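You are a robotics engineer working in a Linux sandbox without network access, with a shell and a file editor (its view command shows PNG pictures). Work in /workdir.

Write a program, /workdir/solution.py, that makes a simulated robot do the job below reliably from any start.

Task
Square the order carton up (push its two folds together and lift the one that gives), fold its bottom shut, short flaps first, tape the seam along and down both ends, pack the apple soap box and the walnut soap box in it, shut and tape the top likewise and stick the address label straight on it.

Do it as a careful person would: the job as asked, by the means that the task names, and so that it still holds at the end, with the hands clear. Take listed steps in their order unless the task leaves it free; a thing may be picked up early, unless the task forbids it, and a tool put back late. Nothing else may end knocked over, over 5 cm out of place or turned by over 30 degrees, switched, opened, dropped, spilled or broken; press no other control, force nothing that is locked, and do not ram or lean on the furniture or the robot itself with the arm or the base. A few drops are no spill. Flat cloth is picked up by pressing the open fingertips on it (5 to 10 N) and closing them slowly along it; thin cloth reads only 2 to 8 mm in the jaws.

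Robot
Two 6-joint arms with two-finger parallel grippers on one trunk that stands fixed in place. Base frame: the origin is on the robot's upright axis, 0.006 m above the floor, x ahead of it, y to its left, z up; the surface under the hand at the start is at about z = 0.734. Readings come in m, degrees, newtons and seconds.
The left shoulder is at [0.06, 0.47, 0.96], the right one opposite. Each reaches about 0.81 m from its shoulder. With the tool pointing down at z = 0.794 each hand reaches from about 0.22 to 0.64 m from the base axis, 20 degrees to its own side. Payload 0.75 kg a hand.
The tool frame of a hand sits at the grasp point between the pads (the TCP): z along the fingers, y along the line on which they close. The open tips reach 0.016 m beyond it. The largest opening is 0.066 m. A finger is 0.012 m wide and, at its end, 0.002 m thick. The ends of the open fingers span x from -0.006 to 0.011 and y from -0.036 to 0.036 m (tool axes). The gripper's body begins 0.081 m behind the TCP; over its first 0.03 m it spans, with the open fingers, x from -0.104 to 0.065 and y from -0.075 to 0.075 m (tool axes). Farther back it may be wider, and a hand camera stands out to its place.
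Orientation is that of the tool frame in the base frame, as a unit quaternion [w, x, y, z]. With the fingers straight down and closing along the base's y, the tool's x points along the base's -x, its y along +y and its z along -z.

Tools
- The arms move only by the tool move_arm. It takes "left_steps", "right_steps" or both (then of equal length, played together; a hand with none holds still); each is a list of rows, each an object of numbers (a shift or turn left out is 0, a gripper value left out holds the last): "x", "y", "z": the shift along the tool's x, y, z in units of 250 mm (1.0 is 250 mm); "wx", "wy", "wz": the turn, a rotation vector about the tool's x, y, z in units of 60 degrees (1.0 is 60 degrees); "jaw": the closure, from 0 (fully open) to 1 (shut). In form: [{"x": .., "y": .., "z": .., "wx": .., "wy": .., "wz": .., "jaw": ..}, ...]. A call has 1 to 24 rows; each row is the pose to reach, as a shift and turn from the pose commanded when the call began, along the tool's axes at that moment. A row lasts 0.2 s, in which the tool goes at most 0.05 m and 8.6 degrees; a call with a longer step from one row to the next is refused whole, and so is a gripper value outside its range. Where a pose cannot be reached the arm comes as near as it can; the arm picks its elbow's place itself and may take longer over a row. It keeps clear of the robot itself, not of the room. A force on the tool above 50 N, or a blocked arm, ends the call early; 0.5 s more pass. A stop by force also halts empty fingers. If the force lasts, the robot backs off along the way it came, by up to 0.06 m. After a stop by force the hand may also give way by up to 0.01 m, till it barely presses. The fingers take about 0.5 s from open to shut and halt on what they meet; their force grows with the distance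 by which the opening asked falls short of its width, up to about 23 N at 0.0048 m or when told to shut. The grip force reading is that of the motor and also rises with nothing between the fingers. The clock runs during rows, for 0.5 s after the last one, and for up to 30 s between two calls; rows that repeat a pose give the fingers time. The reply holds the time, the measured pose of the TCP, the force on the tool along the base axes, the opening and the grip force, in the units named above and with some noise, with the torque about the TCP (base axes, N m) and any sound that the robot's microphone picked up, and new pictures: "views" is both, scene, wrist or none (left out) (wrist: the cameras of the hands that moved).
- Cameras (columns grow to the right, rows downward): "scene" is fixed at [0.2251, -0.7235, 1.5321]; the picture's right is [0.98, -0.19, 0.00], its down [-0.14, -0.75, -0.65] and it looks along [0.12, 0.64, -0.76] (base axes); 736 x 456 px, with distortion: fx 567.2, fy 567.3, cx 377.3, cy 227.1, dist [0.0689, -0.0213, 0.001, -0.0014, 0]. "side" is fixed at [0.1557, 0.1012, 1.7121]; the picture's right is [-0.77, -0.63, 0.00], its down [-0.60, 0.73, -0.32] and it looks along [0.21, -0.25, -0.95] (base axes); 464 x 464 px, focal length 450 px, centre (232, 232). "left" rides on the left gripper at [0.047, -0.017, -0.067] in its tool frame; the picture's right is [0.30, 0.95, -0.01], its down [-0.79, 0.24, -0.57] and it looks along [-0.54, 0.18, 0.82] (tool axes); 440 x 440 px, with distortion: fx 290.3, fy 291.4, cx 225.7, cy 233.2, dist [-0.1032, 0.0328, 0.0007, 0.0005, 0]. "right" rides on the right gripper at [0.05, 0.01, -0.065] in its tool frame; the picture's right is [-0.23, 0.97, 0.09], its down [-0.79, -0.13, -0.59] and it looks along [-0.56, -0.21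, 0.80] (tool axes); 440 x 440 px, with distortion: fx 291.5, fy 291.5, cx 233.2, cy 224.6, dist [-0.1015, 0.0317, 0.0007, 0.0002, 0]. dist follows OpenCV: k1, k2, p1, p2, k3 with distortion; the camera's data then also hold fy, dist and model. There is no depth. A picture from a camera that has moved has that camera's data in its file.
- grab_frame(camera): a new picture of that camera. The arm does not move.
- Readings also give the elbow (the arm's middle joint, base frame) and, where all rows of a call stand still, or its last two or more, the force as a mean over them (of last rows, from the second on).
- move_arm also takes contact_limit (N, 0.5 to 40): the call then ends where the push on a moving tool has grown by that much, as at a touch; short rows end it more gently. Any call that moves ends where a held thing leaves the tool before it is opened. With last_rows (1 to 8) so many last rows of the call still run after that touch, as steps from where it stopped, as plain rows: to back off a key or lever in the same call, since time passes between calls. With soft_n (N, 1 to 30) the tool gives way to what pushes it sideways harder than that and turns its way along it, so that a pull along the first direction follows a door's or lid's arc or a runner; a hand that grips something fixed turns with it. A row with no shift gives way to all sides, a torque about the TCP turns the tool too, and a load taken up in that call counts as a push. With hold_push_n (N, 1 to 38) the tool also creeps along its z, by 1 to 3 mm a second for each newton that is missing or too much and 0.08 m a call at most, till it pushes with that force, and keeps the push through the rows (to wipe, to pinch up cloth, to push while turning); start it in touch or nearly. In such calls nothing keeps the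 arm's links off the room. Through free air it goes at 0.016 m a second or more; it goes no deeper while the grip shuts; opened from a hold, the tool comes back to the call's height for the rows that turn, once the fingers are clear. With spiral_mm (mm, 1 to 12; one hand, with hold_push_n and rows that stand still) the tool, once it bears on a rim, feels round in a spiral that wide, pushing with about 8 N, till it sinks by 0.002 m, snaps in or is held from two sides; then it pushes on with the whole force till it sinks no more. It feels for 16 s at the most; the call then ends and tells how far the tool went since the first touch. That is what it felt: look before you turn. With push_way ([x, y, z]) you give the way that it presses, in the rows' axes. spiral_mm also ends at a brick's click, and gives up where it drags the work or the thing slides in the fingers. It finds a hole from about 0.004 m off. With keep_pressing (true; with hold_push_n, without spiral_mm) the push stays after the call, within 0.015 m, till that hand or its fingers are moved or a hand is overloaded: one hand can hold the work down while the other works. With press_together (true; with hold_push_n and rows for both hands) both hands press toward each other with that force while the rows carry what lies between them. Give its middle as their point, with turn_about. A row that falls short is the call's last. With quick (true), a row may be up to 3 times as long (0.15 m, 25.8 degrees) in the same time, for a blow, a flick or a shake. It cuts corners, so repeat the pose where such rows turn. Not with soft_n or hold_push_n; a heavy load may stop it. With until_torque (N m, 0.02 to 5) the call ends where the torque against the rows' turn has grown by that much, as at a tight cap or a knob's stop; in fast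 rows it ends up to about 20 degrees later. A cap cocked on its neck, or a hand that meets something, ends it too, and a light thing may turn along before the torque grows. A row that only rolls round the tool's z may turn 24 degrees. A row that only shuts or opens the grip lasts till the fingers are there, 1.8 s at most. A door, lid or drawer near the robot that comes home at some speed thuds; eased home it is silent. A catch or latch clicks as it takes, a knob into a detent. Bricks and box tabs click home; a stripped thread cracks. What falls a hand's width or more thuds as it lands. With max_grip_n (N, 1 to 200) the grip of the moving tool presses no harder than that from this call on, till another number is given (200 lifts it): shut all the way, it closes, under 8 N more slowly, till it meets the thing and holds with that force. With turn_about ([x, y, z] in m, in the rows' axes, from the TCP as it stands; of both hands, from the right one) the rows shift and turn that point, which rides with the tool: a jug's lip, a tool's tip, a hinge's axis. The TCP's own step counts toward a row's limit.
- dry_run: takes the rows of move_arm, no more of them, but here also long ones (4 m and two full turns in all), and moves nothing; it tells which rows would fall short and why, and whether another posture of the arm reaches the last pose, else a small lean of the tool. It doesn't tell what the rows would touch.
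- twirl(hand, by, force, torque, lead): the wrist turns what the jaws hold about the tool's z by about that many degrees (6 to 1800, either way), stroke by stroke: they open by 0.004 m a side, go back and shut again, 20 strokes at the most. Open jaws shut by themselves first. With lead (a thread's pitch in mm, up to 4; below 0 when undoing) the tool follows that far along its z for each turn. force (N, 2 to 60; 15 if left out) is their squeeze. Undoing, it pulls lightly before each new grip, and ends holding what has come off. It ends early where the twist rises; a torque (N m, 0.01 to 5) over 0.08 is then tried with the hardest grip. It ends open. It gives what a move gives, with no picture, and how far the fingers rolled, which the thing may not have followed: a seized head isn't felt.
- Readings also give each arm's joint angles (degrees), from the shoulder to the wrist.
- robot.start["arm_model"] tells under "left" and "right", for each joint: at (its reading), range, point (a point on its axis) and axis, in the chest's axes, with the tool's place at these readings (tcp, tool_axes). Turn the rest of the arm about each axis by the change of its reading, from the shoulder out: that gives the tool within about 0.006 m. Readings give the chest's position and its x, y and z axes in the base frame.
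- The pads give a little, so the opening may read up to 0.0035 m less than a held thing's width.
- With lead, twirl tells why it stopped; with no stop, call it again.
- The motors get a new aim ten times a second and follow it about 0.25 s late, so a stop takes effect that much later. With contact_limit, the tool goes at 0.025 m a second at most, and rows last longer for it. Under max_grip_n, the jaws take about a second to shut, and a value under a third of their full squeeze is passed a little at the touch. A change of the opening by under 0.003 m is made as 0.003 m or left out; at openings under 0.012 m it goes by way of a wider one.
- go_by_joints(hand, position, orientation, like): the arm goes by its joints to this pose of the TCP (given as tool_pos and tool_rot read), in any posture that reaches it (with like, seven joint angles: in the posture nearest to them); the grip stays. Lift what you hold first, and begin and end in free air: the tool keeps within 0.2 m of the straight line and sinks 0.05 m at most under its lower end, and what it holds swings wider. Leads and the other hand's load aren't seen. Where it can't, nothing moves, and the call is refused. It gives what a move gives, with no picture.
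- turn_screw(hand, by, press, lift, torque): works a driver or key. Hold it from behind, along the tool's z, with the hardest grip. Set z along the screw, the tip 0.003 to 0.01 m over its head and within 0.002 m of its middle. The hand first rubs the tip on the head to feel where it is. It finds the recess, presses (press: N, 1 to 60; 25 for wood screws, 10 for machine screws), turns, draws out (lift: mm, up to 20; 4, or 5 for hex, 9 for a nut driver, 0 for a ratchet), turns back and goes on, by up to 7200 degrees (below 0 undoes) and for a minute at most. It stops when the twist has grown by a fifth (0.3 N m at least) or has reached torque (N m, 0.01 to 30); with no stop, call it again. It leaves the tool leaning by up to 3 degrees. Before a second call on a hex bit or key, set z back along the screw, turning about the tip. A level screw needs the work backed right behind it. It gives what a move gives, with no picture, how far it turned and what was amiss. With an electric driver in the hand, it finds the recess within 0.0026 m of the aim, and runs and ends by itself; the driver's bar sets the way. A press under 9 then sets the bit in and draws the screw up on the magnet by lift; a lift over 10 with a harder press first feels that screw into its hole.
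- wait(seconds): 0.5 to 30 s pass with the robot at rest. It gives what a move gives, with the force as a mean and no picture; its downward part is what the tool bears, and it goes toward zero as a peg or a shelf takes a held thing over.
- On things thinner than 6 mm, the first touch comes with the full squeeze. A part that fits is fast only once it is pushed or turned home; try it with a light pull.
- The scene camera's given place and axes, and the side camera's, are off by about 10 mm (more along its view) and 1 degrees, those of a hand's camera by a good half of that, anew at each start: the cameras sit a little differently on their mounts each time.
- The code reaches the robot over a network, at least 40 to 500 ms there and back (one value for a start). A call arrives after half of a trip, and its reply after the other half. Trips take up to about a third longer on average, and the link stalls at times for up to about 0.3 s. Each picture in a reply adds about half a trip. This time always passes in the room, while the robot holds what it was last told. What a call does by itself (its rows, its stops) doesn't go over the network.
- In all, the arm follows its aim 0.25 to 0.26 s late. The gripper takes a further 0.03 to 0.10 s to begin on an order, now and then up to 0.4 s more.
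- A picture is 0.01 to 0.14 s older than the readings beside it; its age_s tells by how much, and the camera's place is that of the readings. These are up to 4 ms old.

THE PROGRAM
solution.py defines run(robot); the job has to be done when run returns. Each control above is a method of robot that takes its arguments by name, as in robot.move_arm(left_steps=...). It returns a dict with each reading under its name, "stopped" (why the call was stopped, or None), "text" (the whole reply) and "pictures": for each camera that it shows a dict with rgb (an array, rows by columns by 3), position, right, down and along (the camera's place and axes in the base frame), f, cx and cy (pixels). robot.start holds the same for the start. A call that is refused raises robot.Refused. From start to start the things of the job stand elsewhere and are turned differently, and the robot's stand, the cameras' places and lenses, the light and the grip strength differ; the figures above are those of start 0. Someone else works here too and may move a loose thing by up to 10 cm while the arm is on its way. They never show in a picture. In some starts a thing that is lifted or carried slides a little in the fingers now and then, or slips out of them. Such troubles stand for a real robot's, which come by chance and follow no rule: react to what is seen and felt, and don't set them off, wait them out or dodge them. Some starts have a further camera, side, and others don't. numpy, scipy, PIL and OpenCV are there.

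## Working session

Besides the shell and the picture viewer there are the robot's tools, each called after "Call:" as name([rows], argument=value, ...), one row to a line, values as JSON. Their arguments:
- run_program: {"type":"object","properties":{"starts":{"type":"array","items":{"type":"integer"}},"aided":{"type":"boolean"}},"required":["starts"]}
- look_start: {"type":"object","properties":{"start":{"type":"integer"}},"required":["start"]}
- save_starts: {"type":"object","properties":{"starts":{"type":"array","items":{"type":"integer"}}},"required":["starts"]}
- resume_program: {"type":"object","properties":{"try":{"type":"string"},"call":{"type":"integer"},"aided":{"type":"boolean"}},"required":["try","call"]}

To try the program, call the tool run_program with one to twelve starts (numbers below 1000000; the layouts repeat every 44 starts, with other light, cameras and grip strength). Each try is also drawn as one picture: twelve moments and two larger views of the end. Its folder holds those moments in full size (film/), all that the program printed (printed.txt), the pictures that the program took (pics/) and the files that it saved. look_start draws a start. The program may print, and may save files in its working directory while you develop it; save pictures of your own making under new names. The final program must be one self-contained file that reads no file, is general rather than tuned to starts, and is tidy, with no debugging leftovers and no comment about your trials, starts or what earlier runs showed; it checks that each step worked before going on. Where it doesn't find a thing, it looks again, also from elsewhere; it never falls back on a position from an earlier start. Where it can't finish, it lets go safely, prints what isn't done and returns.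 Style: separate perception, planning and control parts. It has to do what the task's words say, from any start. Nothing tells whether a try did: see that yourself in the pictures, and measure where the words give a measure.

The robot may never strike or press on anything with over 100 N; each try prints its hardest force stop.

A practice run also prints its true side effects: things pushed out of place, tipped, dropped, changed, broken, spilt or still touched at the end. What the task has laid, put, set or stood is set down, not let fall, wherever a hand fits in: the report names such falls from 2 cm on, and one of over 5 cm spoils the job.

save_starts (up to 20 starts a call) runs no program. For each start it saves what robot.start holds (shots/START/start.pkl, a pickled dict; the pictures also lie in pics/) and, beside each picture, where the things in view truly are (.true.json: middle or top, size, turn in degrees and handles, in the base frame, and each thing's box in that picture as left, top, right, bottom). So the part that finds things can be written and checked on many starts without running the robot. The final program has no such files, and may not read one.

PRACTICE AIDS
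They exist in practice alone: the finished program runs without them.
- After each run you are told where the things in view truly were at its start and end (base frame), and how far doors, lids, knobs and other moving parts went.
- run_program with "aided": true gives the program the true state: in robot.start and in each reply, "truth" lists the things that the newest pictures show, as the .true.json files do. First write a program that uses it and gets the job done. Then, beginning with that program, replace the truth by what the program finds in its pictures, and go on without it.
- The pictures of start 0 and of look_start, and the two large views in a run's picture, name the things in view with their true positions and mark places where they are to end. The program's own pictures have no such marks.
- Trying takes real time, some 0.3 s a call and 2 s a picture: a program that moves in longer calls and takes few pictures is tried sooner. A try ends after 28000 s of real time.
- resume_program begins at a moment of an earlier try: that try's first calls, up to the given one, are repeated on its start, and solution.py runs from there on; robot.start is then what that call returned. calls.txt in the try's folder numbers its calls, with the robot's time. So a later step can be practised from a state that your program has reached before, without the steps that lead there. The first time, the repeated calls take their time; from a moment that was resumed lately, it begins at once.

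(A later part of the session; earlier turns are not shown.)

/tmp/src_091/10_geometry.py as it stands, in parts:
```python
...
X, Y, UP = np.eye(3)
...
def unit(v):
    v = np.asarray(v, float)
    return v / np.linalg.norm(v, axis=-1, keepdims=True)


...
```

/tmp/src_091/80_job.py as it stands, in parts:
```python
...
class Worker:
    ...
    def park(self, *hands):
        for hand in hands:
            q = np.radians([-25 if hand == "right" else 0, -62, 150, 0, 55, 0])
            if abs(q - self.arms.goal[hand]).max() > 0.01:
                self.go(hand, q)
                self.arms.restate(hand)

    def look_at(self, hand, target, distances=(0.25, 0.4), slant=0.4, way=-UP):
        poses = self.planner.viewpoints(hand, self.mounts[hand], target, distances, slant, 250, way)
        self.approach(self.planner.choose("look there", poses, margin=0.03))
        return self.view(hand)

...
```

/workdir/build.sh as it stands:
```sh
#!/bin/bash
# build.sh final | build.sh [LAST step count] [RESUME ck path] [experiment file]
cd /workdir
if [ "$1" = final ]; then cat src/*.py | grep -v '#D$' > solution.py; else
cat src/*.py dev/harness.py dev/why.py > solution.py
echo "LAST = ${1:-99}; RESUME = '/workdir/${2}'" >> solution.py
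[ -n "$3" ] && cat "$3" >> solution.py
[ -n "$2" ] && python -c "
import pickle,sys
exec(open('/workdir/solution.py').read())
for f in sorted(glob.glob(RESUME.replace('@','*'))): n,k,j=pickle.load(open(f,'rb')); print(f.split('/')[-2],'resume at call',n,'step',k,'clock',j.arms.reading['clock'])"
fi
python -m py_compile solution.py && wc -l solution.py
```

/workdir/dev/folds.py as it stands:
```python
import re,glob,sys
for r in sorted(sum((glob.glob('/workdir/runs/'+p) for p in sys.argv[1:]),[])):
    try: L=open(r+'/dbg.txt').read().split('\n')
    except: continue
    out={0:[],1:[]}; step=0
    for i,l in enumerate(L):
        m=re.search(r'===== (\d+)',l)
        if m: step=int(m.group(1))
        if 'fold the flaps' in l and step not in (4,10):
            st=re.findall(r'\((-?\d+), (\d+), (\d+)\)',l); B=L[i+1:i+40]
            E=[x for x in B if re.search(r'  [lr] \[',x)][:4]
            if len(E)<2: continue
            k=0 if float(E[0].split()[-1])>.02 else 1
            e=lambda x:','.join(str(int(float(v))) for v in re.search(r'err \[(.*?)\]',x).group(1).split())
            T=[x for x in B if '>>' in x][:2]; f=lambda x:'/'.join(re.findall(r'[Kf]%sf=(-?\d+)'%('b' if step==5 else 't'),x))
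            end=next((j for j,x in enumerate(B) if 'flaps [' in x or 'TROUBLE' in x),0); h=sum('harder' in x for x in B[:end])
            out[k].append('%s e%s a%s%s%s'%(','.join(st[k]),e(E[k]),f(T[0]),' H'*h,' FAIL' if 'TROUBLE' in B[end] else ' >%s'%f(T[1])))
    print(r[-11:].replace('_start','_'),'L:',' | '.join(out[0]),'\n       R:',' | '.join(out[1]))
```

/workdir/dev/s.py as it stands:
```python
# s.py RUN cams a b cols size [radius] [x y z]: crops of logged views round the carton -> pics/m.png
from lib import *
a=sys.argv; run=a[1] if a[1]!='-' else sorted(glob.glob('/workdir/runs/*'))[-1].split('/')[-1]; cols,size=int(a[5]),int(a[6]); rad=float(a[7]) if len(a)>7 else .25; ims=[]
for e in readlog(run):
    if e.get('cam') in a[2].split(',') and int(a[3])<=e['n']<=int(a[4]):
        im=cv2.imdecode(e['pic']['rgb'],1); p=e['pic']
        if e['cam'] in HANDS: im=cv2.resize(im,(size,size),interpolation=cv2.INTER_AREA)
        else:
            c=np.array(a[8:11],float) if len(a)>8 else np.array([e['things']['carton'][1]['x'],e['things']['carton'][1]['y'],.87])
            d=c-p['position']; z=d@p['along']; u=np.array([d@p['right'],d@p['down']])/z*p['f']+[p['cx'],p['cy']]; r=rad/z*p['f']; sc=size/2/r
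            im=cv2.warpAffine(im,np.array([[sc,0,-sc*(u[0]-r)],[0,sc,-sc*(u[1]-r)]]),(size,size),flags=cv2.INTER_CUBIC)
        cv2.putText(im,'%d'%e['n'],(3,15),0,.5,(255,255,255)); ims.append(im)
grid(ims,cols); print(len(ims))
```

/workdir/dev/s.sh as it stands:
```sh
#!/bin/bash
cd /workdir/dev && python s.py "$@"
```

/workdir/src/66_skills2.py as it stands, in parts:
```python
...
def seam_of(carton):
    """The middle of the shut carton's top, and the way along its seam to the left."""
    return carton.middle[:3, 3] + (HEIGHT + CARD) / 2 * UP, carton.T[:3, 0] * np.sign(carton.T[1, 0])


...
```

Call:
resume_program(try="094_start53", call=258, aided=true)

```text
start 53: the program ran to its end; ended at 590 s after 76 calls; force stops 1, the hardest at 62 N; side effects: none; picture: runs/096_start53/film.png
truly, at the start (base frame, m): order carton middle [0.3, -0.119, 0.746], turned -89.0 degrees; apple soap box middle [0.318, 0.194, 0.759], turned -1.0 degrees; order carton inside top [0.255, -0.119, 0.822], turned -89.0 degrees; walnut soap box middle [0.387, 0.096, 0.759], turned -13.0 degrees; address label middle [0.518, 0.086, 0.819], turned -118.0 degrees; order carton left wall middle [0.299, -0.083, 0.752], turned to 2.0 degrees (shut 90.0, open 0.0); order carton left top flap middle [0.384, -0.082, 0.752], turned to 0.0 degrees (shut 90.0, open 0.0); order carton front top flap middle [0.388, -0.117, 0.746], turned to 0.0 degrees (shut 90.0, open 0.0); order carton left bottom flap middle [0.214, -0.085, 0.752], turned to 0.0 degrees (shut 90.0, open 0.0); order carton front bottom flap middle [0.211, -0.12, 0.746], turned to 0.0 degrees (shut 90.0, open 0.0); order carton back wall middle [0.302, -0.268, 0.755], turned to 178.0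 degrees (shut 90.0, open 0.0); order carton back top flap middle [0.391, -0.267, 0.755], turned to 0.0 degrees (shut 90.0, open 0.0); order carton back bottom flap middle [0.213, -0.27, 0.755], turned to 0.0 degrees (shut 90.0, open 0.0); order carton right wall middle [0.303, -0.304, 0.748], turned to 2.0 degrees (shut 90.0, open 0.0); order carton right top flap middle [0.388, -0.302, 0.748], turned to -0.0 degrees (shut 90.0, open 0.0); order carton right bottom flap middle [0.218, -0.305, 0.748], turned to -0.0 degrees (shut 90.0, open 0.0)
truly, at the end (base frame, m): order carton middle [0.366, -0.154, 0.87], turned -39.0 degrees; apple soap box middle [0.319, 0.313, 0.759], turned -2.0 degrees; order carton inside top [0.415, -0.095, 0.915], turned -39.0 degrees; walnut soap box middle [0.442, 0.313, 0.759], turned -13.0 degrees; address label middle [0.518, 0.086, 0.819], turned -118.0 degrees; order carton back bottom flap middle [0.449, -0.063, 0.944], turned to 52.1 degrees (shut 90.0, open 0.0); order carton back wall middle [0.468, -0.04, 0.87], turned to 92.6 degrees (shut 90.0, open 0.0); order carton front bottom flap middle [0.385, -0.131, 0.944], turned to 52.1 degrees (shut 90.0, open 0.0); order carton left bottom flap middle [0.359, -0.051, 0.915], turned to 92.8 degrees (shut 90.0, open 0.0); order carton right bottom flap middle [0.475, -0.142, 0.915], turned to 92.9 degrees (shut 90.0, open 0.0); order carton left wall middle [0.331, -0.026, 0.87], turned to 87.4 degrees (shut 90.0, open 0.0); order carton right wall middle [0.504, -0.168, 0.87], turned to 87.4 degrees (shut 90.0, open 0.0); order carton back top flap middle [0.468, -0.04, 0.781], turned to 1.2 degrees (shut 90.0, open 0.0); label feeder middle [0.541, 0.073, 0.781], turned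 -118.0 degrees; order carton left top flap middle [0.331, -0.026, 0.785], turned to 0.0 degrees (shut 90.0, open 0.0); order carton right top flap middle [0.503, -0.168, 0.785], turned to 0.4 degrees (shut 90.0, open 0.0)
truly, parts that move: order carton left wall turns from 90 (shut) to 0 (open) degrees: 2 at the start, 2 to 135 on the way, 87.4 at the end; order carton left top flap turns from 90 (shut) to 0 (open) degrees: 0 at the start, 0 to 0 on the way, 0 at the end; order carton front top flap turns from 90 (shut) to 0 (open) degrees: 0 at the start, -3.1 to 0.8 on the way, -3.1 at the end; order carton left bottom flap turns from 90 (shut) to 0 (open) degrees: 0 at the start, 0 to 155.8 on the way, 92.8 at the end; order carton front bottom flap turns from 90 (shut) to 0 (open) degrees: 0 at the start, 0 to 90.4 on the way, 52.1 at the end; order carton back wall turns from 90 (shut) to 0 (open) degrees: 178 at the start, 45 to 178 on the way, 92.6 at the end; order carton back top flap turns from 90 (shut) to 0 (open) degrees: 0 at the start, -0.2 to 3.7 on the way, 1.2 at the end; order carton back bottom flap turns from 90 (shut) to 0 (open) degrees: 0 at the start, 0 to 90.4 on the way, 52.1 at the end
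clock 589 calls 334 cpu 17 MB 245
```

```bash
cd /workdir && python dev/folds.py '095*' '096*'; grep -hE "slid|spread|harder" runs/09[56]*/dbg.txt | cut -c1-100; grep -B14 -A3 "TROUBLE" runs/094_start53/dbg.txt | cut -c1-230
```

```text
095_51 L: -1,15,30 e7,7,-4 a3 H >3 
       R: -1,30,0 e2,-1,-4 a >5
096_53 L: 1,30,40 e-1,0,-2 a > 
       R: -1,30,0 e1,-1,-2 a >4/-3
237 468s slid [ 0.395 -0.095] 138.0 err [-3.82 -3.92] -0.629
253 494s   spread 0.007
254 496s   harder 1.3 0.004
278 529s   spread 0.0
282 516s slid [ 0.42  -0.095] 138.0 err [ 0.128 -0.39 ] -1.52
299 543s   spread -0.0
325 576s   spread -0.001
109 216s    l [ 0.359 -0.07   0.784] err [ 9.  7. -2.] 1deg F [-2.5, 15.5, 2.1] gap 0.066
109 216s    r [ 0.373 -0.394  0.784] err [ 2. -3. -0.] 1deg F [0.2, -10.8, -0.7] gap 0.066
114 220s   see carton {'x': 0.362, 'y': -0.159, 'yaw': -87.1, 'table': 0.743} agr [(0.82, 125), (0.84, 176), (0.86, 45), (0.69, 43)] res 0.97 err [-1. -2. -1.] -0.1
114 220s plan [np.float64(1.7112605095563882), np.float64(2.3988465508809154)] [ 0.362 -0.142] -87.104
114 220s astray []
118 234s CK 2
118 234s ===== 2 square the carton up
118 234s square the carton up {'raised': 0.0, 'along': 0, 'lean': 30, 'swing': 0, 'roll': 1} 2.362
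124 242s   see carton {'x': 0.361, 'y': -0.159, 'yaw': -86.8, 'table': 0.743} agr [(0.83, 135), (0.88, 186), (0.57, 28), (0.76, 44)] res 0.96 err [-2. -2. -1.] 0.2
134 262s -- wider 0.0
134 262s    l [ 0.354 -0.033  0.758] err [-0.  1.  2.] 0deg F [-7.6, 14.2, 11.9] gap 0.0
134 262s    r [ 0.373 -0.351  0.871] err [1. 1. 2.] 1deg F [-0.4, -5.2, -3.7] gap 0.066
136 262s   >>  lw=41 ('order ca', [0.363, -0.15, 0.746], -87.0, 0)
137 262s ! stopped in row 6 (left hand): the force on the tool passed its limit at 62 N (the readings are from after the stop); the commanded pose is now the measured one 
137 265s TROUBLE Trouble('stopped in row 6 (left hand): the force on the tool passed its limit at 62 N (the readings are from after the stop); the commanded pose is now the measured one') ['square', 'play', 'follow', 'send']
139 265s   >>  lw=49 ('order ca', [0.364, -0.152, 0.75], -87.0, 2)
147 278s   see carton {'x': 0.37, 'y': -0.138, 'yaw': -92.7, 'table': 0.743} agr [(0.15, 243), (0.22, 211)] res 0.80 err [ -6. -41.  -1.] -0.7
147 278s   see carton {'x': 0.374, 'y': -0.098, 'yaw': -92.3, 'table': 0.743} agr [(0.43, 255), (0.69, 197)] res 1.00 err [-2. -1. -1.] -0.3
```

```bash
cd /workdir && grep -B6 -A1 "TROUBLE.*apple" runs/094_start51/dbg.txt runs/090_start54/dbg.txt -h | cut -c1-260; grep -B6 -A8 "TROUBLE" runs/094_start76/dbg.txt | cut -c1-200
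```

```text
75 186s    l [0.361 0.313 0.775] err [ 1.  3. -0.] 0deg F [0.6, -0.1, 1.6] gap 0.054
80 189s   see walnut {'x': 0.361, 'y': 0.312, 'yaw': -76.6, 'table': 0.746} agr [(0.76, 77), (0.68, 42), (0.56, 68)] res 0.68 err [ 7. -1. -2.] -0.6
80 189s move the apple {'hand': 'left', 'side': 1, 'lean': 0, 'height': 0.008, 'tilt': 0, 'turn': 0, 'along': 0} 0.879
84 193s   see apple {'x': 0.363, 'y': 0.072, 'yaw': -39.5, 'table': 0.746} agr [(0.46, 51), (0.2, 5), (0.23, 68)] res 0.43 err [-32.  29.  -2.] 0.5
84 193s   see apple {'x': 0.396, 'y': 0.044, 'yaw': -40.3, 'table': 0.746} agr [(0.73, 74), (0.9, 24), (0.48, 74)] res 0.76 err [ 1.  1. -2.] -0.3
84 193s WHY move the apple [('l finger-feeder p0', 1)]
84 193s TROUBLE Trouble('no way to move the apple') ['make_room', 'tidy', 'shift', 'reach', 'choose', 'choose']
86 193s   >>   ('order ca', [0.35, -0.126, 0.75], -96.0, 0)
--
58 114s ===== 1 make room
58 114s plan [np.float64(1.1201851324279015), np.float64(2.3070937724500578), np.float64(2.830205940709453)] [ 0.379 -0.143] -78.0
58 114s move the apple {'hand': 'left', 'side': -1, 'lean': 0, 'height': 0.008, 'tilt': 0, 'turn': 0, 'along': 0} 0.61
62 119s   see apple {'x': 0.286, 'y': 0.219, 'yaw': 52.7, 'table': 0.744} agr [(0.21, 86), (0.22, 27), (0.12, 58)] res 0.38 err [26. 43.  1.] -1.3
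62 119s   see apple {'x': 0.255, 'y': 0.177, 'yaw': 54.8, 'table': 0.744} agr [(0.79, 95), (0.63, 48), (0.6, 61)] res 0.71 err [-5.  1.  1.] 0.8
62 119s WHY move the apple [('l finger-stand p0', 1)]
62 119s TROUBLE Trouble('no way to move the apple') ['make_room', 'tidy', 'shift', 'reach', 'choose', 'choose']
64 119s   >>   ('order ca', [0.397, -0.128, 0.745], -81.0, 0)
584 1207s flaps [52.5   87.663 55.    95.048]
584 1207s   >>  Kbf=90 Ktf=52 fbf=90 ftf=52 ltf=93 lw=88 rbf=90 rtf=93 ('order ca', [0.468, -0.041, 0.789], -39.0, 90)
586 1216s CK long11
586 1216s take the gun {'lean': 42, 'turn': 0} 0.425
590 1221s   see gun {'x': 0.465, 'y': -0.54, 'yaw': -1.0, 'table': 0.739, 'cost': 0.0} agr [(0.55, 7), (0.0, 0), (0.71, 110)] res 0.88 err [-4.  3.  2.] 1.0
597 1234s ! stopped in row 1 (right hand): the held thing left the tool; the commanded pose is now the measured one 
597 1235s TROUBLE Trouble('stopped in row 1 (right hand): the held thing left the tool; the commanded pose is now the measured one') ['shut', 'tape', 'approach', 'go', 'travel', 'follow', 'send']
599 1235s   >>  Ktf=52 rtf=93 ('order ca', [0.468, -0.041, 0.789], -39.0, 90)
605 1246s   see carton {'x': 0.42, 'y': -0.095, 'yaw': 141.3, 'table': 0.739, 'below': 90.0, 'corner': 92.9, 'flap0': 55.3, 'flap1': 94.8, 'flap2': 50.8, 'flap3': 92.6} agr [(0.21, 288), (0.37, 314)] 
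605 1246s   see carton {'x': 0.419, 'y': -0.094, 'yaw': 141.4, 'table': 0.739, 'below': 90.0, 'corner': 93.0, 'flap0': 55.2, 'flap1': 91.7, 'flap2': 51.2, 'flap3': 93.7} agr [(0.25, 288), (0.36, 315)]
609 1253s   see carton {'x': 0.416, 'y': -0.099, 'yaw': 140.8, 'table': 0.739, 'below': 90.0, 'corner': 92.7, 'flap0': 53.8, 'flap1': 84.0, 'flap2': 53.3, 'flap3': 93.6} agr [(0.54, 227), (0.6, 291), 
611 1253s   see feeder {'x': 0.416, 'y': 0.24, 'yaw': -59.4, 'table': 0.739} agr [(0.78, 110), (0.77, 143)] res 1.00 err [-11.  -1.   2.] 0.6
613 1253s   see gun {'x': 0.457, 'y': -0.56, 'yaw': -7.3, 'table': 0.739, 'cost': 0.0} agr [(0.0, 0), (0.0, 0)] res 0.00
613 1253s   see gun {'x': 0.354, 'y': -0.547, 'yaw': -39.0, 'table': 0.739, 'cost': 0.0} agr [(0.0, 0), (0.42, 9)] res 0.00
617 1264s   see gun {'x': 0.419, 'y': -0.579, 'yaw': 19.4, 'table': 0.739, 'cost': 0.0} agr [(0.67, 154), (0.0, 0), (0.0, 0)] res 0.14 err [-3.  3.  2.] -0.6
```

```bash
cd /workdir && cat > /tmp/exp.py <<'EOF'
def experiment(job):
    c = job.things['carton']; top, ahead = seam_of(c)
    for hand, s in (('left', 1), ('right', -1)):
        for side in (0.3, -0.5):
            try: job.look_at(hand, top + s * 0.114 * ahead - 0.03 * UP, (0.14, 0.2), 0.2, unit(-s * ahead - 0.8 * UP + side * np.cross(UP, ahead)))
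            except Trouble: pass
        job.park(hand)
EOF
./build.sh 0 runs/094_start@/ck_16.pkl /tmp/exp.py; dev/s.sh 094_start50 scene,side,left,right 650 700 5 300 0.17 0.41 -0.1 0.8
```

```text
094_start44 resume at call 887 step 16 clock 1713.1
094_start46 resume at call 780 step 16 clock 1401.7
094_start50 resume at call 713 step 16 clock 1209.2
094_start51 resume at call 760 step 16 clock 1391.6
094_start53 resume at call 740 step 16 clock 1349.3
094_start76 resume at call 778 step 16 clock 1609.3
2806 solution.py
18
```

View /workdir/pics/m.png

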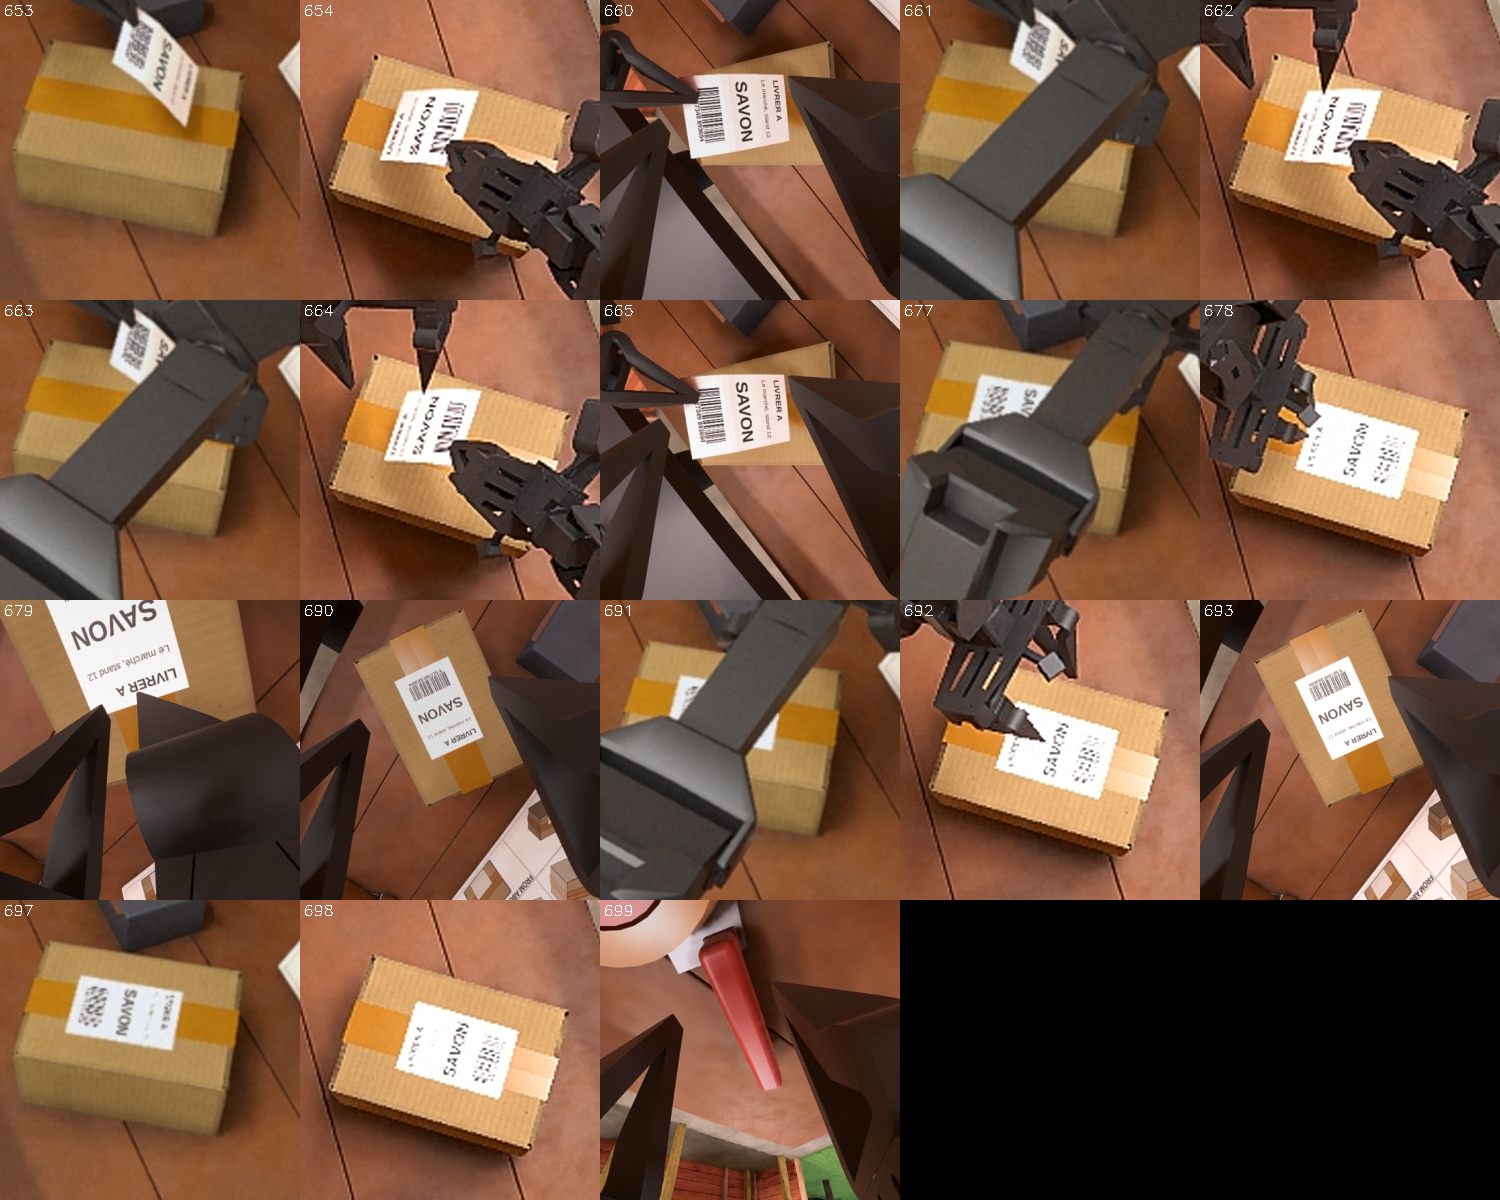

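Call:
resume_program(try="094_start50", call=713)

```text
start 50: the program ran to its end; ended at 1236 s after 13 calls; force stops 0; side effects: none; picture: runs/097_start50/film.png
truly, at the start (base frame, m): order carton middle [0.386, -0.133, 0.744], turned -97.0 degrees; apple soap box middle [0.368, 0.043, 0.757], turned -89.0 degrees; order carton inside top [0.342, -0.127, 0.82], turned -97.0 degrees; walnut soap box middle [0.308, 0.154, 0.757], turned 71.0 degrees; address label middle [0.511, 0.099, 0.817], turned -94.0 degrees; order carton left bottom flap middle [0.306, -0.087, 0.75], turned to 0.0 degrees (shut 90.0, open 0.0); order carton front bottom flap middle [0.298, -0.122, 0.744], turned to 0.0 degrees (shut 90.0, open 0.0); order carton left wall middle [0.391, -0.098, 0.75], turned to 2.0 degrees (shut 90.0, open 0.0); order carton back bottom flap middle [0.278, -0.27, 0.753], turned to 0.0 degrees (shut 90.0, open 0.0); order carton back wall middle [0.366, -0.282, 0.753], turned to 178.0 degrees (shut 90.0, open 0.0); order carton left top flap middle [0.475, -0.109, 0.75], turned to 0.0 degrees (shut 90.0, open 0.0); order carton front top flap middle [0.474, -0.145, 0.744], turned to 0.0 degrees (shut 90.0, open 0.0); order carton right bottom flap middle [0.278, -0.306, 0.746], turned to -0.0 degrees (shut 90.0, open 0.0); order carton right wall middle [0.362, -0.317, 0.746], turned to 2.0 degrees (shut 90.0, open 0.0); order carton back top flap middle [0.455, -0.293, 0.753], turned to 0.0 degrees (shut 90.0, open 0.0); order carton right top flap middle [0.446, -0.328, 0.746], turned to -0.0 degrees (shut 90.0, open 0.0)
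truly, at the end (base frame, m): order carton middle [0.463, -0.041, 0.794], turned -37.0 degrees; apple soap box middle [0.457, -0.101, 0.764], turned 55.0 degrees; order carton inside top [0.417, -0.103, 0.75], turned -37.0 degrees; walnut soap box middle [0.408, -0.059, 0.764], turned 52.0 degrees; address label middle [0.409, -0.1, 0.846], turned -127.0 degrees; red tape gun middle [0.376, -0.533, 0.771], turned 60.0 degrees
truly, parts that move: order carton left bottom flap turns from 90 (shut) to 0 (open) degrees: 0 at the start, 0 to 155.4 on the way, 89.7 at the end; order carton front bottom flap turns from 90 (shut) to 0 (open) degrees: 0 at the start, 0 to 90.7 on the way, 90 at the end; order carton left wall turns from 90 (shut) to 0 (open) degrees: 2 at the start, 2 to 135 on the way, 90.1 at the end; order carton back bottom flap turns from 90 (shut) to 0 (open) degrees: 0 at the start, 0 to 90.7 on the way, 90 at the end; order carton back wall turns from 90 (shut) to 0 (open) degrees: 178 at the start, 45 to 178 on the way, 89.9 at the end; order carton left top flap turns from 90 (shut) to 0 (open) degrees: 0 at the start, 0 to 155.2 on the way, 98.7 at the end; order carton front top flap turns from 90 (shut) to 0 (open) degrees: 0 at the start, -1.1 to 90.9 on the way, 90.8 at the end; order carton right bottom flap turns from 90 (shut) to 0 (open) degrees: -0 at the start, -0 to 156.2 on the way, 89.7 at the end
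clock 1236 calls 726 cpu 1 MB 123
```

```bash
cd /workdir && cat runs/097_start50/dbg.txt | cut -c1-200; dev/s.sh 097_start50 left,right 700 800 2 560 0.13 0.41 -0.1 0.8
```

```text
4
```

View /workdir/pics/m.png

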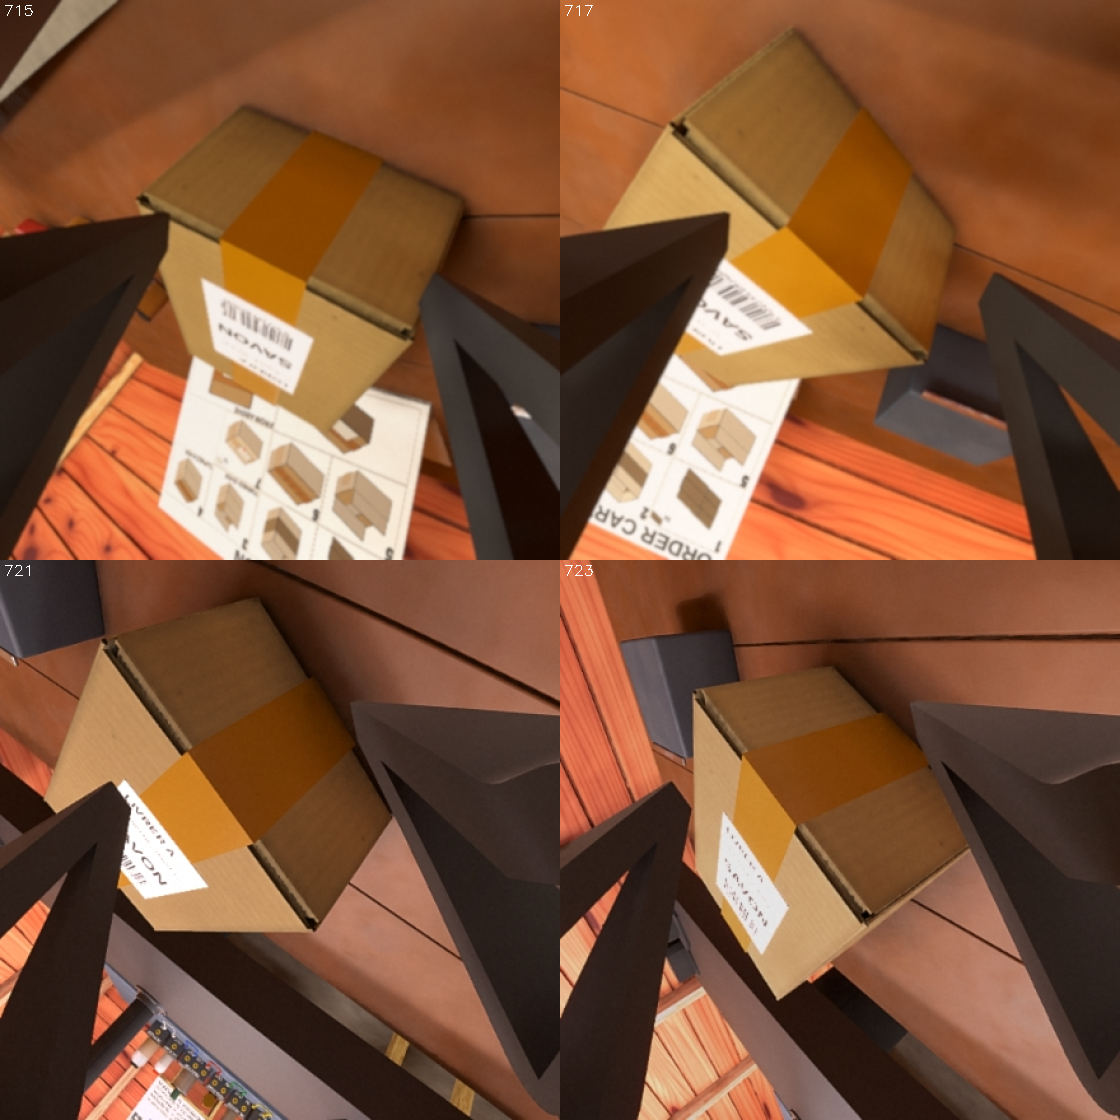

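```bash
cd /workdir; sed -n 1,200p src/30_vision.py | awk '/^class View/,/^def /' | head -90; sed -n 1,125p src/50_perception.py
```

```text
class View:
    """An undistorted picture with its camera. T is where the camera truly is, as far as known."""

    def __init__(self, name, picture, joints, gaps):
        self.name, self.picture, self.joints, self.gaps = name, picture, joints, gaps
        self.focal = np.array([picture["f"], picture.get("fy", picture["f"])], float)
        self.centre = np.array([picture["cx"], picture["cy"]], float)
        R = Rotation.from_matrix(np.column_stack([picture["right"], picture["down"], picture["along"]])).as_matrix()
        self.given = self.T = pose(picture["position"], R)
        rgb = np.ascontiguousarray(picture["rgb"], np.uint8)
        self.size = np.array(rgb.shape[1::-1])
        K = np.array([[self.focal[0], 0, self.centre[0]], [0, self.focal[1], self.centre[1]], [0, 0, 1]])
        source = cv2.initUndistortRectifyMap(K, np.asarray(picture.get("dist", np.zeros(5)), float), None, K,
                                             rgb.shape[1::-1], cv2.CV_32FC2)[0]
        self.rgb = cv2.remap(rgb, source, None, cv2.INTER_CUBIC, borderMode=cv2.BORDER_REPLICATE)
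        self.inside = ndimage.binary_erosion(((source >= 0) & (source <= self.size - 1)).all(2), iterations=3)
        self.clear = self.inside
        self.slopes = [cv2.Scharr(self.tone, -1, dx, 1 - dx, scale=SLOPE / 32).round().astype(np.int16) for dx in (1, 0)]
        self._tints = {}

    @property
    def tone(self):
        return np.log(cv2.GaussianBlur(self.rgb.astype(np.float32), (0, 0), 0.7) + 30)

    @property
    def eye(self):
        return self.T[:3, 3]

    def pixels(self, seen):
        return self.centre + self.focal * seen[..., :2] / np.maximum(seen[..., 2:], 1e-4)

    def project(self, points):
        return self.pixels((points - self.eye) @ self.T[:3, :3])

    def on_level(self, pixels, z):
        """Where the rays through these pixels meet the level plane at height z."""
        flat = (np.asarray(pixels, float) - self.centre) / self.focal
        rays = flat @ self.T[:3, :2].T + self.T[:3, 2]
        return self.eye + rays * (z - self.eye[2]) / np.minimum(rays[..., 2:], -1e-3)

    def index(self, pixels):
        whole = np.clip(pixels + 0.5, 0, self.size - 1).astype(int)
        return whole[..., 1], whole[..., 0]

    def cover(self, hulls):
        """Leave out the parts of the picture that these convex bodies (given by their corners) fill."""
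        covered = np.zeros(self.inside.shape, np.uint8)
        for corners in (hulls - self.eye) @ self.T[:3, :3]:
            front, behind = corners[corners[:, 2] > 0.01], corners[corners[:, 2] <= 0.01]
            cuts = [a + (b - a) * (a[2] - 0.01) / (a[2] - b[2]) for a in front for b in behind]
            if len(front):
                cv2.fillConvexPoly(covered, cv2.convexHull(self.pixels(np.vstack([front, *cuts])).astype(np.int32)), 1)
        self.clear = self.inside & (covered == 0)

    def sees(self, outline, solids):
        sight = unit(self.eye - outline.points)
        facing = ((outline.faces * sight[:, None]).sum(2) > 0.08).any(1)
        return facing & ~hidden(outline.points, self.eye, solids) & (abs((sight * outline.along).sum(1)) < 0.95)

    def normals(self, outline):
        """Where an outline's points are in the picture, and the directions across it."""
        at = self.project(outline.points)
        return at, unit(self.project(outline.points + 1e-4 * outline.along) - at + 1e-12) @ [[0, 1], [-1, 0]]

    @lru_cache(8)
    def distances(self):
        """For faint and for strong edges of each direction: how many eighths of a pixel each pixel is from one."""
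        dx, dy = np.array(self.slopes, np.float32)
        angle = 0.5 * np.arctan2(2 * cv2.blur((dx * dy).sum(2), (3, 3)), cv2.blur((dx * dx - dy * dy).sum(2), (3, 3)))
        grain = np.median(np.hypot(dx, dy).max(2))
        distances = np.empty((2, DIRECTIONS) + angle.shape, np.uint8)
        for k, least in enumerate((max(0.018 * SLOPE, 2.5 * grain), max(0.05 * SLOPE, 5 * grain))):
            edges = cv2.Canny(*self.slopes, float(0.75 * least), float(1.25 * least), L2gradient=True) > 0
            for d in range(DIRECTIONS):
                alike = edges & (abs(np.sin(angle - d * np.pi / DIRECTIONS)) < 0.27)
                distances[k, d] = np.minimum(8 * cv2.distanceTransform((~alike).astype(np.uint8), cv2.DIST_L2, 3) + 0.5, 255)
        return distances

    def support(self, at, normals, reach):
        """How well an edge within reach (pixels) bears out each point, from 0 to 1, and whether it is in sight."""
        rows, columns = self.index(at)
        direction = np.round(np.arctan2(normals[..., 1], normals[..., 0]) * DIRECTIONS / np.pi).astype(int) % DIRECTIONS
        off = self.distances()[:, direction, rows, columns].astype(np.float32) / (8 * reach)
        clear = self.clear[rows, columns]
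        return np.maximum(1 - off * off, 0).mean(0) * clear, clear

    def likeness(self, points, tint):
        """How well the colour at each point fits the tint, from 0 to 1, and whether it is in sight.

        A tint gives ranges for log(green / red), log(blue / green) and log(green).


# ======================================================================================
# Perception: finding things, and calibrating arms and cameras on them
# ======================================================================================

CHANCE = 0.35  # the support that an outline gets from edges that have nothing to do with it


def spread(half, step):
    count = int(half / step + 0.5)
    return np.arange(-count, count + 1) * step


def agreement(thing, views, reach=2.0, part=slice(None)):
    """How well the views bear the thing's outline out (0 to 1), and how many of its points are in sight."""
    outline, solids, support, count = thing.outline()[part], thing.solids(), 0.0, 0
    for view in views:
        borne, clear = view.support(*view.normals(outline[view.sees(outline, solids)]), reach)
        support, count = support + borne.sum(), count + clear.sum()
    return support / max(count, 1), count


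def evidence(thing, views, reach=2.0, part=slice(None)):
    share, count = agreement(thing, views, reach, part)
    return (share - 0.2) * count


def resemblance(thing, views):
    """How much of the thing shows its tint in the views, from 0 to 1."""
    alike, clear = np.sum([view.likeness(thing.patches(), thing.tint) for view in views], (0, 2))
    return alike / max(clear, 1)


def scan(variants, views, half, step, keep=4):
    """Slide each variant of a thing over the table, half (x, y) to either side; gives the best distinct finds."""
    everywhere = np.stack(np.meshgrid(spread(half[0], step), spread(half[1], step), [0.0]), -1).reshape(-1, 1, 3)
    finds = []
    for thing in variants:
        outline, solids, patches = thing.outline(), thing.solids(), thing.patches()
        colour = 0
        for view in views:
            alike, clear = view.likeness(patches[::len(patches) // 40 + 1] + everywhere, thing.tint)
            colour = colour + (alike - CHANCE * clear).mean(1)
        likely = np.argsort(-colour)[:400]
        shifts, score = everywhere[likely], 0.6 * colour[likely]
        for view in views:
            shown = outline[view.sees(outline, solids)]
            shown = shown[::len(shown.points) // 130 + 1]
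            points = (shown.points + shifts).astype(np.float32)
            at = view.project(points)
            normals = (view.project(points + 1e-3 * shown.along) - at)[..., ::-1] * [-1, 1]
            support, clear = view.support(at, normals, 1.5 + step * view.focal[0] / np.linalg.norm(view.eye - thing.place))
            score += (support - CHANCE * clear).sum(1) / max(len(shown.points), 1)
        for _ in range(keep):
            shift = shifts[score.argmax(), 0]
            finds.append((score.max(), thing.moved(shift)))
            score[np.linalg.norm(shifts[:, 0] - shift, axis=1) < 1.5 * step] = -9
    best = []
    for _, thing in sorted(finds, key=lambda find: -find[0]):
        if len(best) < keep and all(apart(thing, other) > 1.3 * step for other in best):
            best.append(thing)
    return best


def apart(thing, other):
    """How far two states of a thing are from each other, at the most."""
    return np.linalg.norm(thing.solids().corners() - other.solids().corners(), axis=-1).max()


def refine(thing, views, reaches=(5, 3, 2, 1.3, 1), **doubts):
    """Fit the thing's place, and further values that are named with their doubt, to the views."""
    doubts = {"x": 0.01, "y": 0.01, "yaw": 5, **doubts}
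    cameras = [view.T for view in views]

    def moved(x):
        return thing.changed(**{name: getattr(thing, name) + doubt * step for (name, doubt), step in zip(doubts.items(), x)})

    return moved(settle(lambda x: (moved(x).outline(), moved(x).solids(), cameras), np.zeros(len(doubts)), views, reaches))


def locate(variants, views, half, step, keep=4, **doubts):
    """The best fit, starting from what a scan finds and from the middle variant."""
    return max((refine(thing, views, **doubts) for thing in [variants[len(variants) // 2], *scan(variants, views, half, step, keep)]),
               key=lambda thing: evidence(thing, views) * (0.2 + resemblance(thing, views)))


def turned(thing, half, step):
    return [thing.changed(yaw=thing.yaw + by) for by in spread(half, step)]


def follow(thing, views, wide, flaps_known=False):
    """Find a thing again close to where it is expected (0), in a wide area round that (1), or lying any way in a wider one (2)."""
    half, step, turns = ((0.02, 0.005, (6, 3)), (0.14, 0.009, (42, 6)), (0.3, 0.009, (90 if isinstance(thing, Carton) else 176, 8)))[wide]
    if isinstance(thing, Soap) and wide:
        turns = 84, 12
    if not isinstance(thing, Carton) or thing.corner < 5 and wide < 2:
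        return locate(turned(thing, *turns), views, (half, half), step, 3)
    corners = [thing.corner] if thing.taped or thing.below else np.arange(2, 125, 11.0) if wide else np.maximum(thing.corner + spread(12, 6), 2)
    variants = [variant.changed(corner=corner) for variant in turned(thing, *turns) for corner in corners]
    found = locate(variants, views, (half, half), step, 3, corner=5, **{f"flap{k}": 4 for k in range(4) if not thing.taped})
    if flaps_known or thing.taped or isinstance(thing, LyingCarton) or convincing(found, views) and not wide:
        return found
    return follow(with_flaps_found(found, LONG + SHORT, views), views, 0, True)


def with_flaps_found(carton, flaps, views):
    """The carton with these flaps at the angles that the views show, whatever was expected."""
    for k in flaps:
        carton = max((carton.folded([k], angle) for angle in np.arange(-10.0, 125, 2.5)),
                     key=lambda other: evidence(other, views) - 0.1 * abs(other.flaps - carton.flaps).sum())
    return carton


def convincing(thing, views, tinted=0.3):
    share, count = agreement(thing, views)
    return share > 0.47 and count > 35 and resemblance(thing, views) >= tinted


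def lies_in(carton, tint, view):
    """Does a view from above show this tint on the carton's floor, in places that differ in hue from the card?"""
    floor = apply(carton.T, list(product(spread(0.1, 0.004), spread(0.072, 0.004), [0.038])))
    tones, (alike, _) = view.tone[view.index(view.project(floor))], view.likeness(floor, tint)
    off_hue = tones @ unit(np.cross([1, 1, 1], np.median(tones, 0)))
    D("  packed", alike[abs(off_hue) > 0.075].sum())  #D
```

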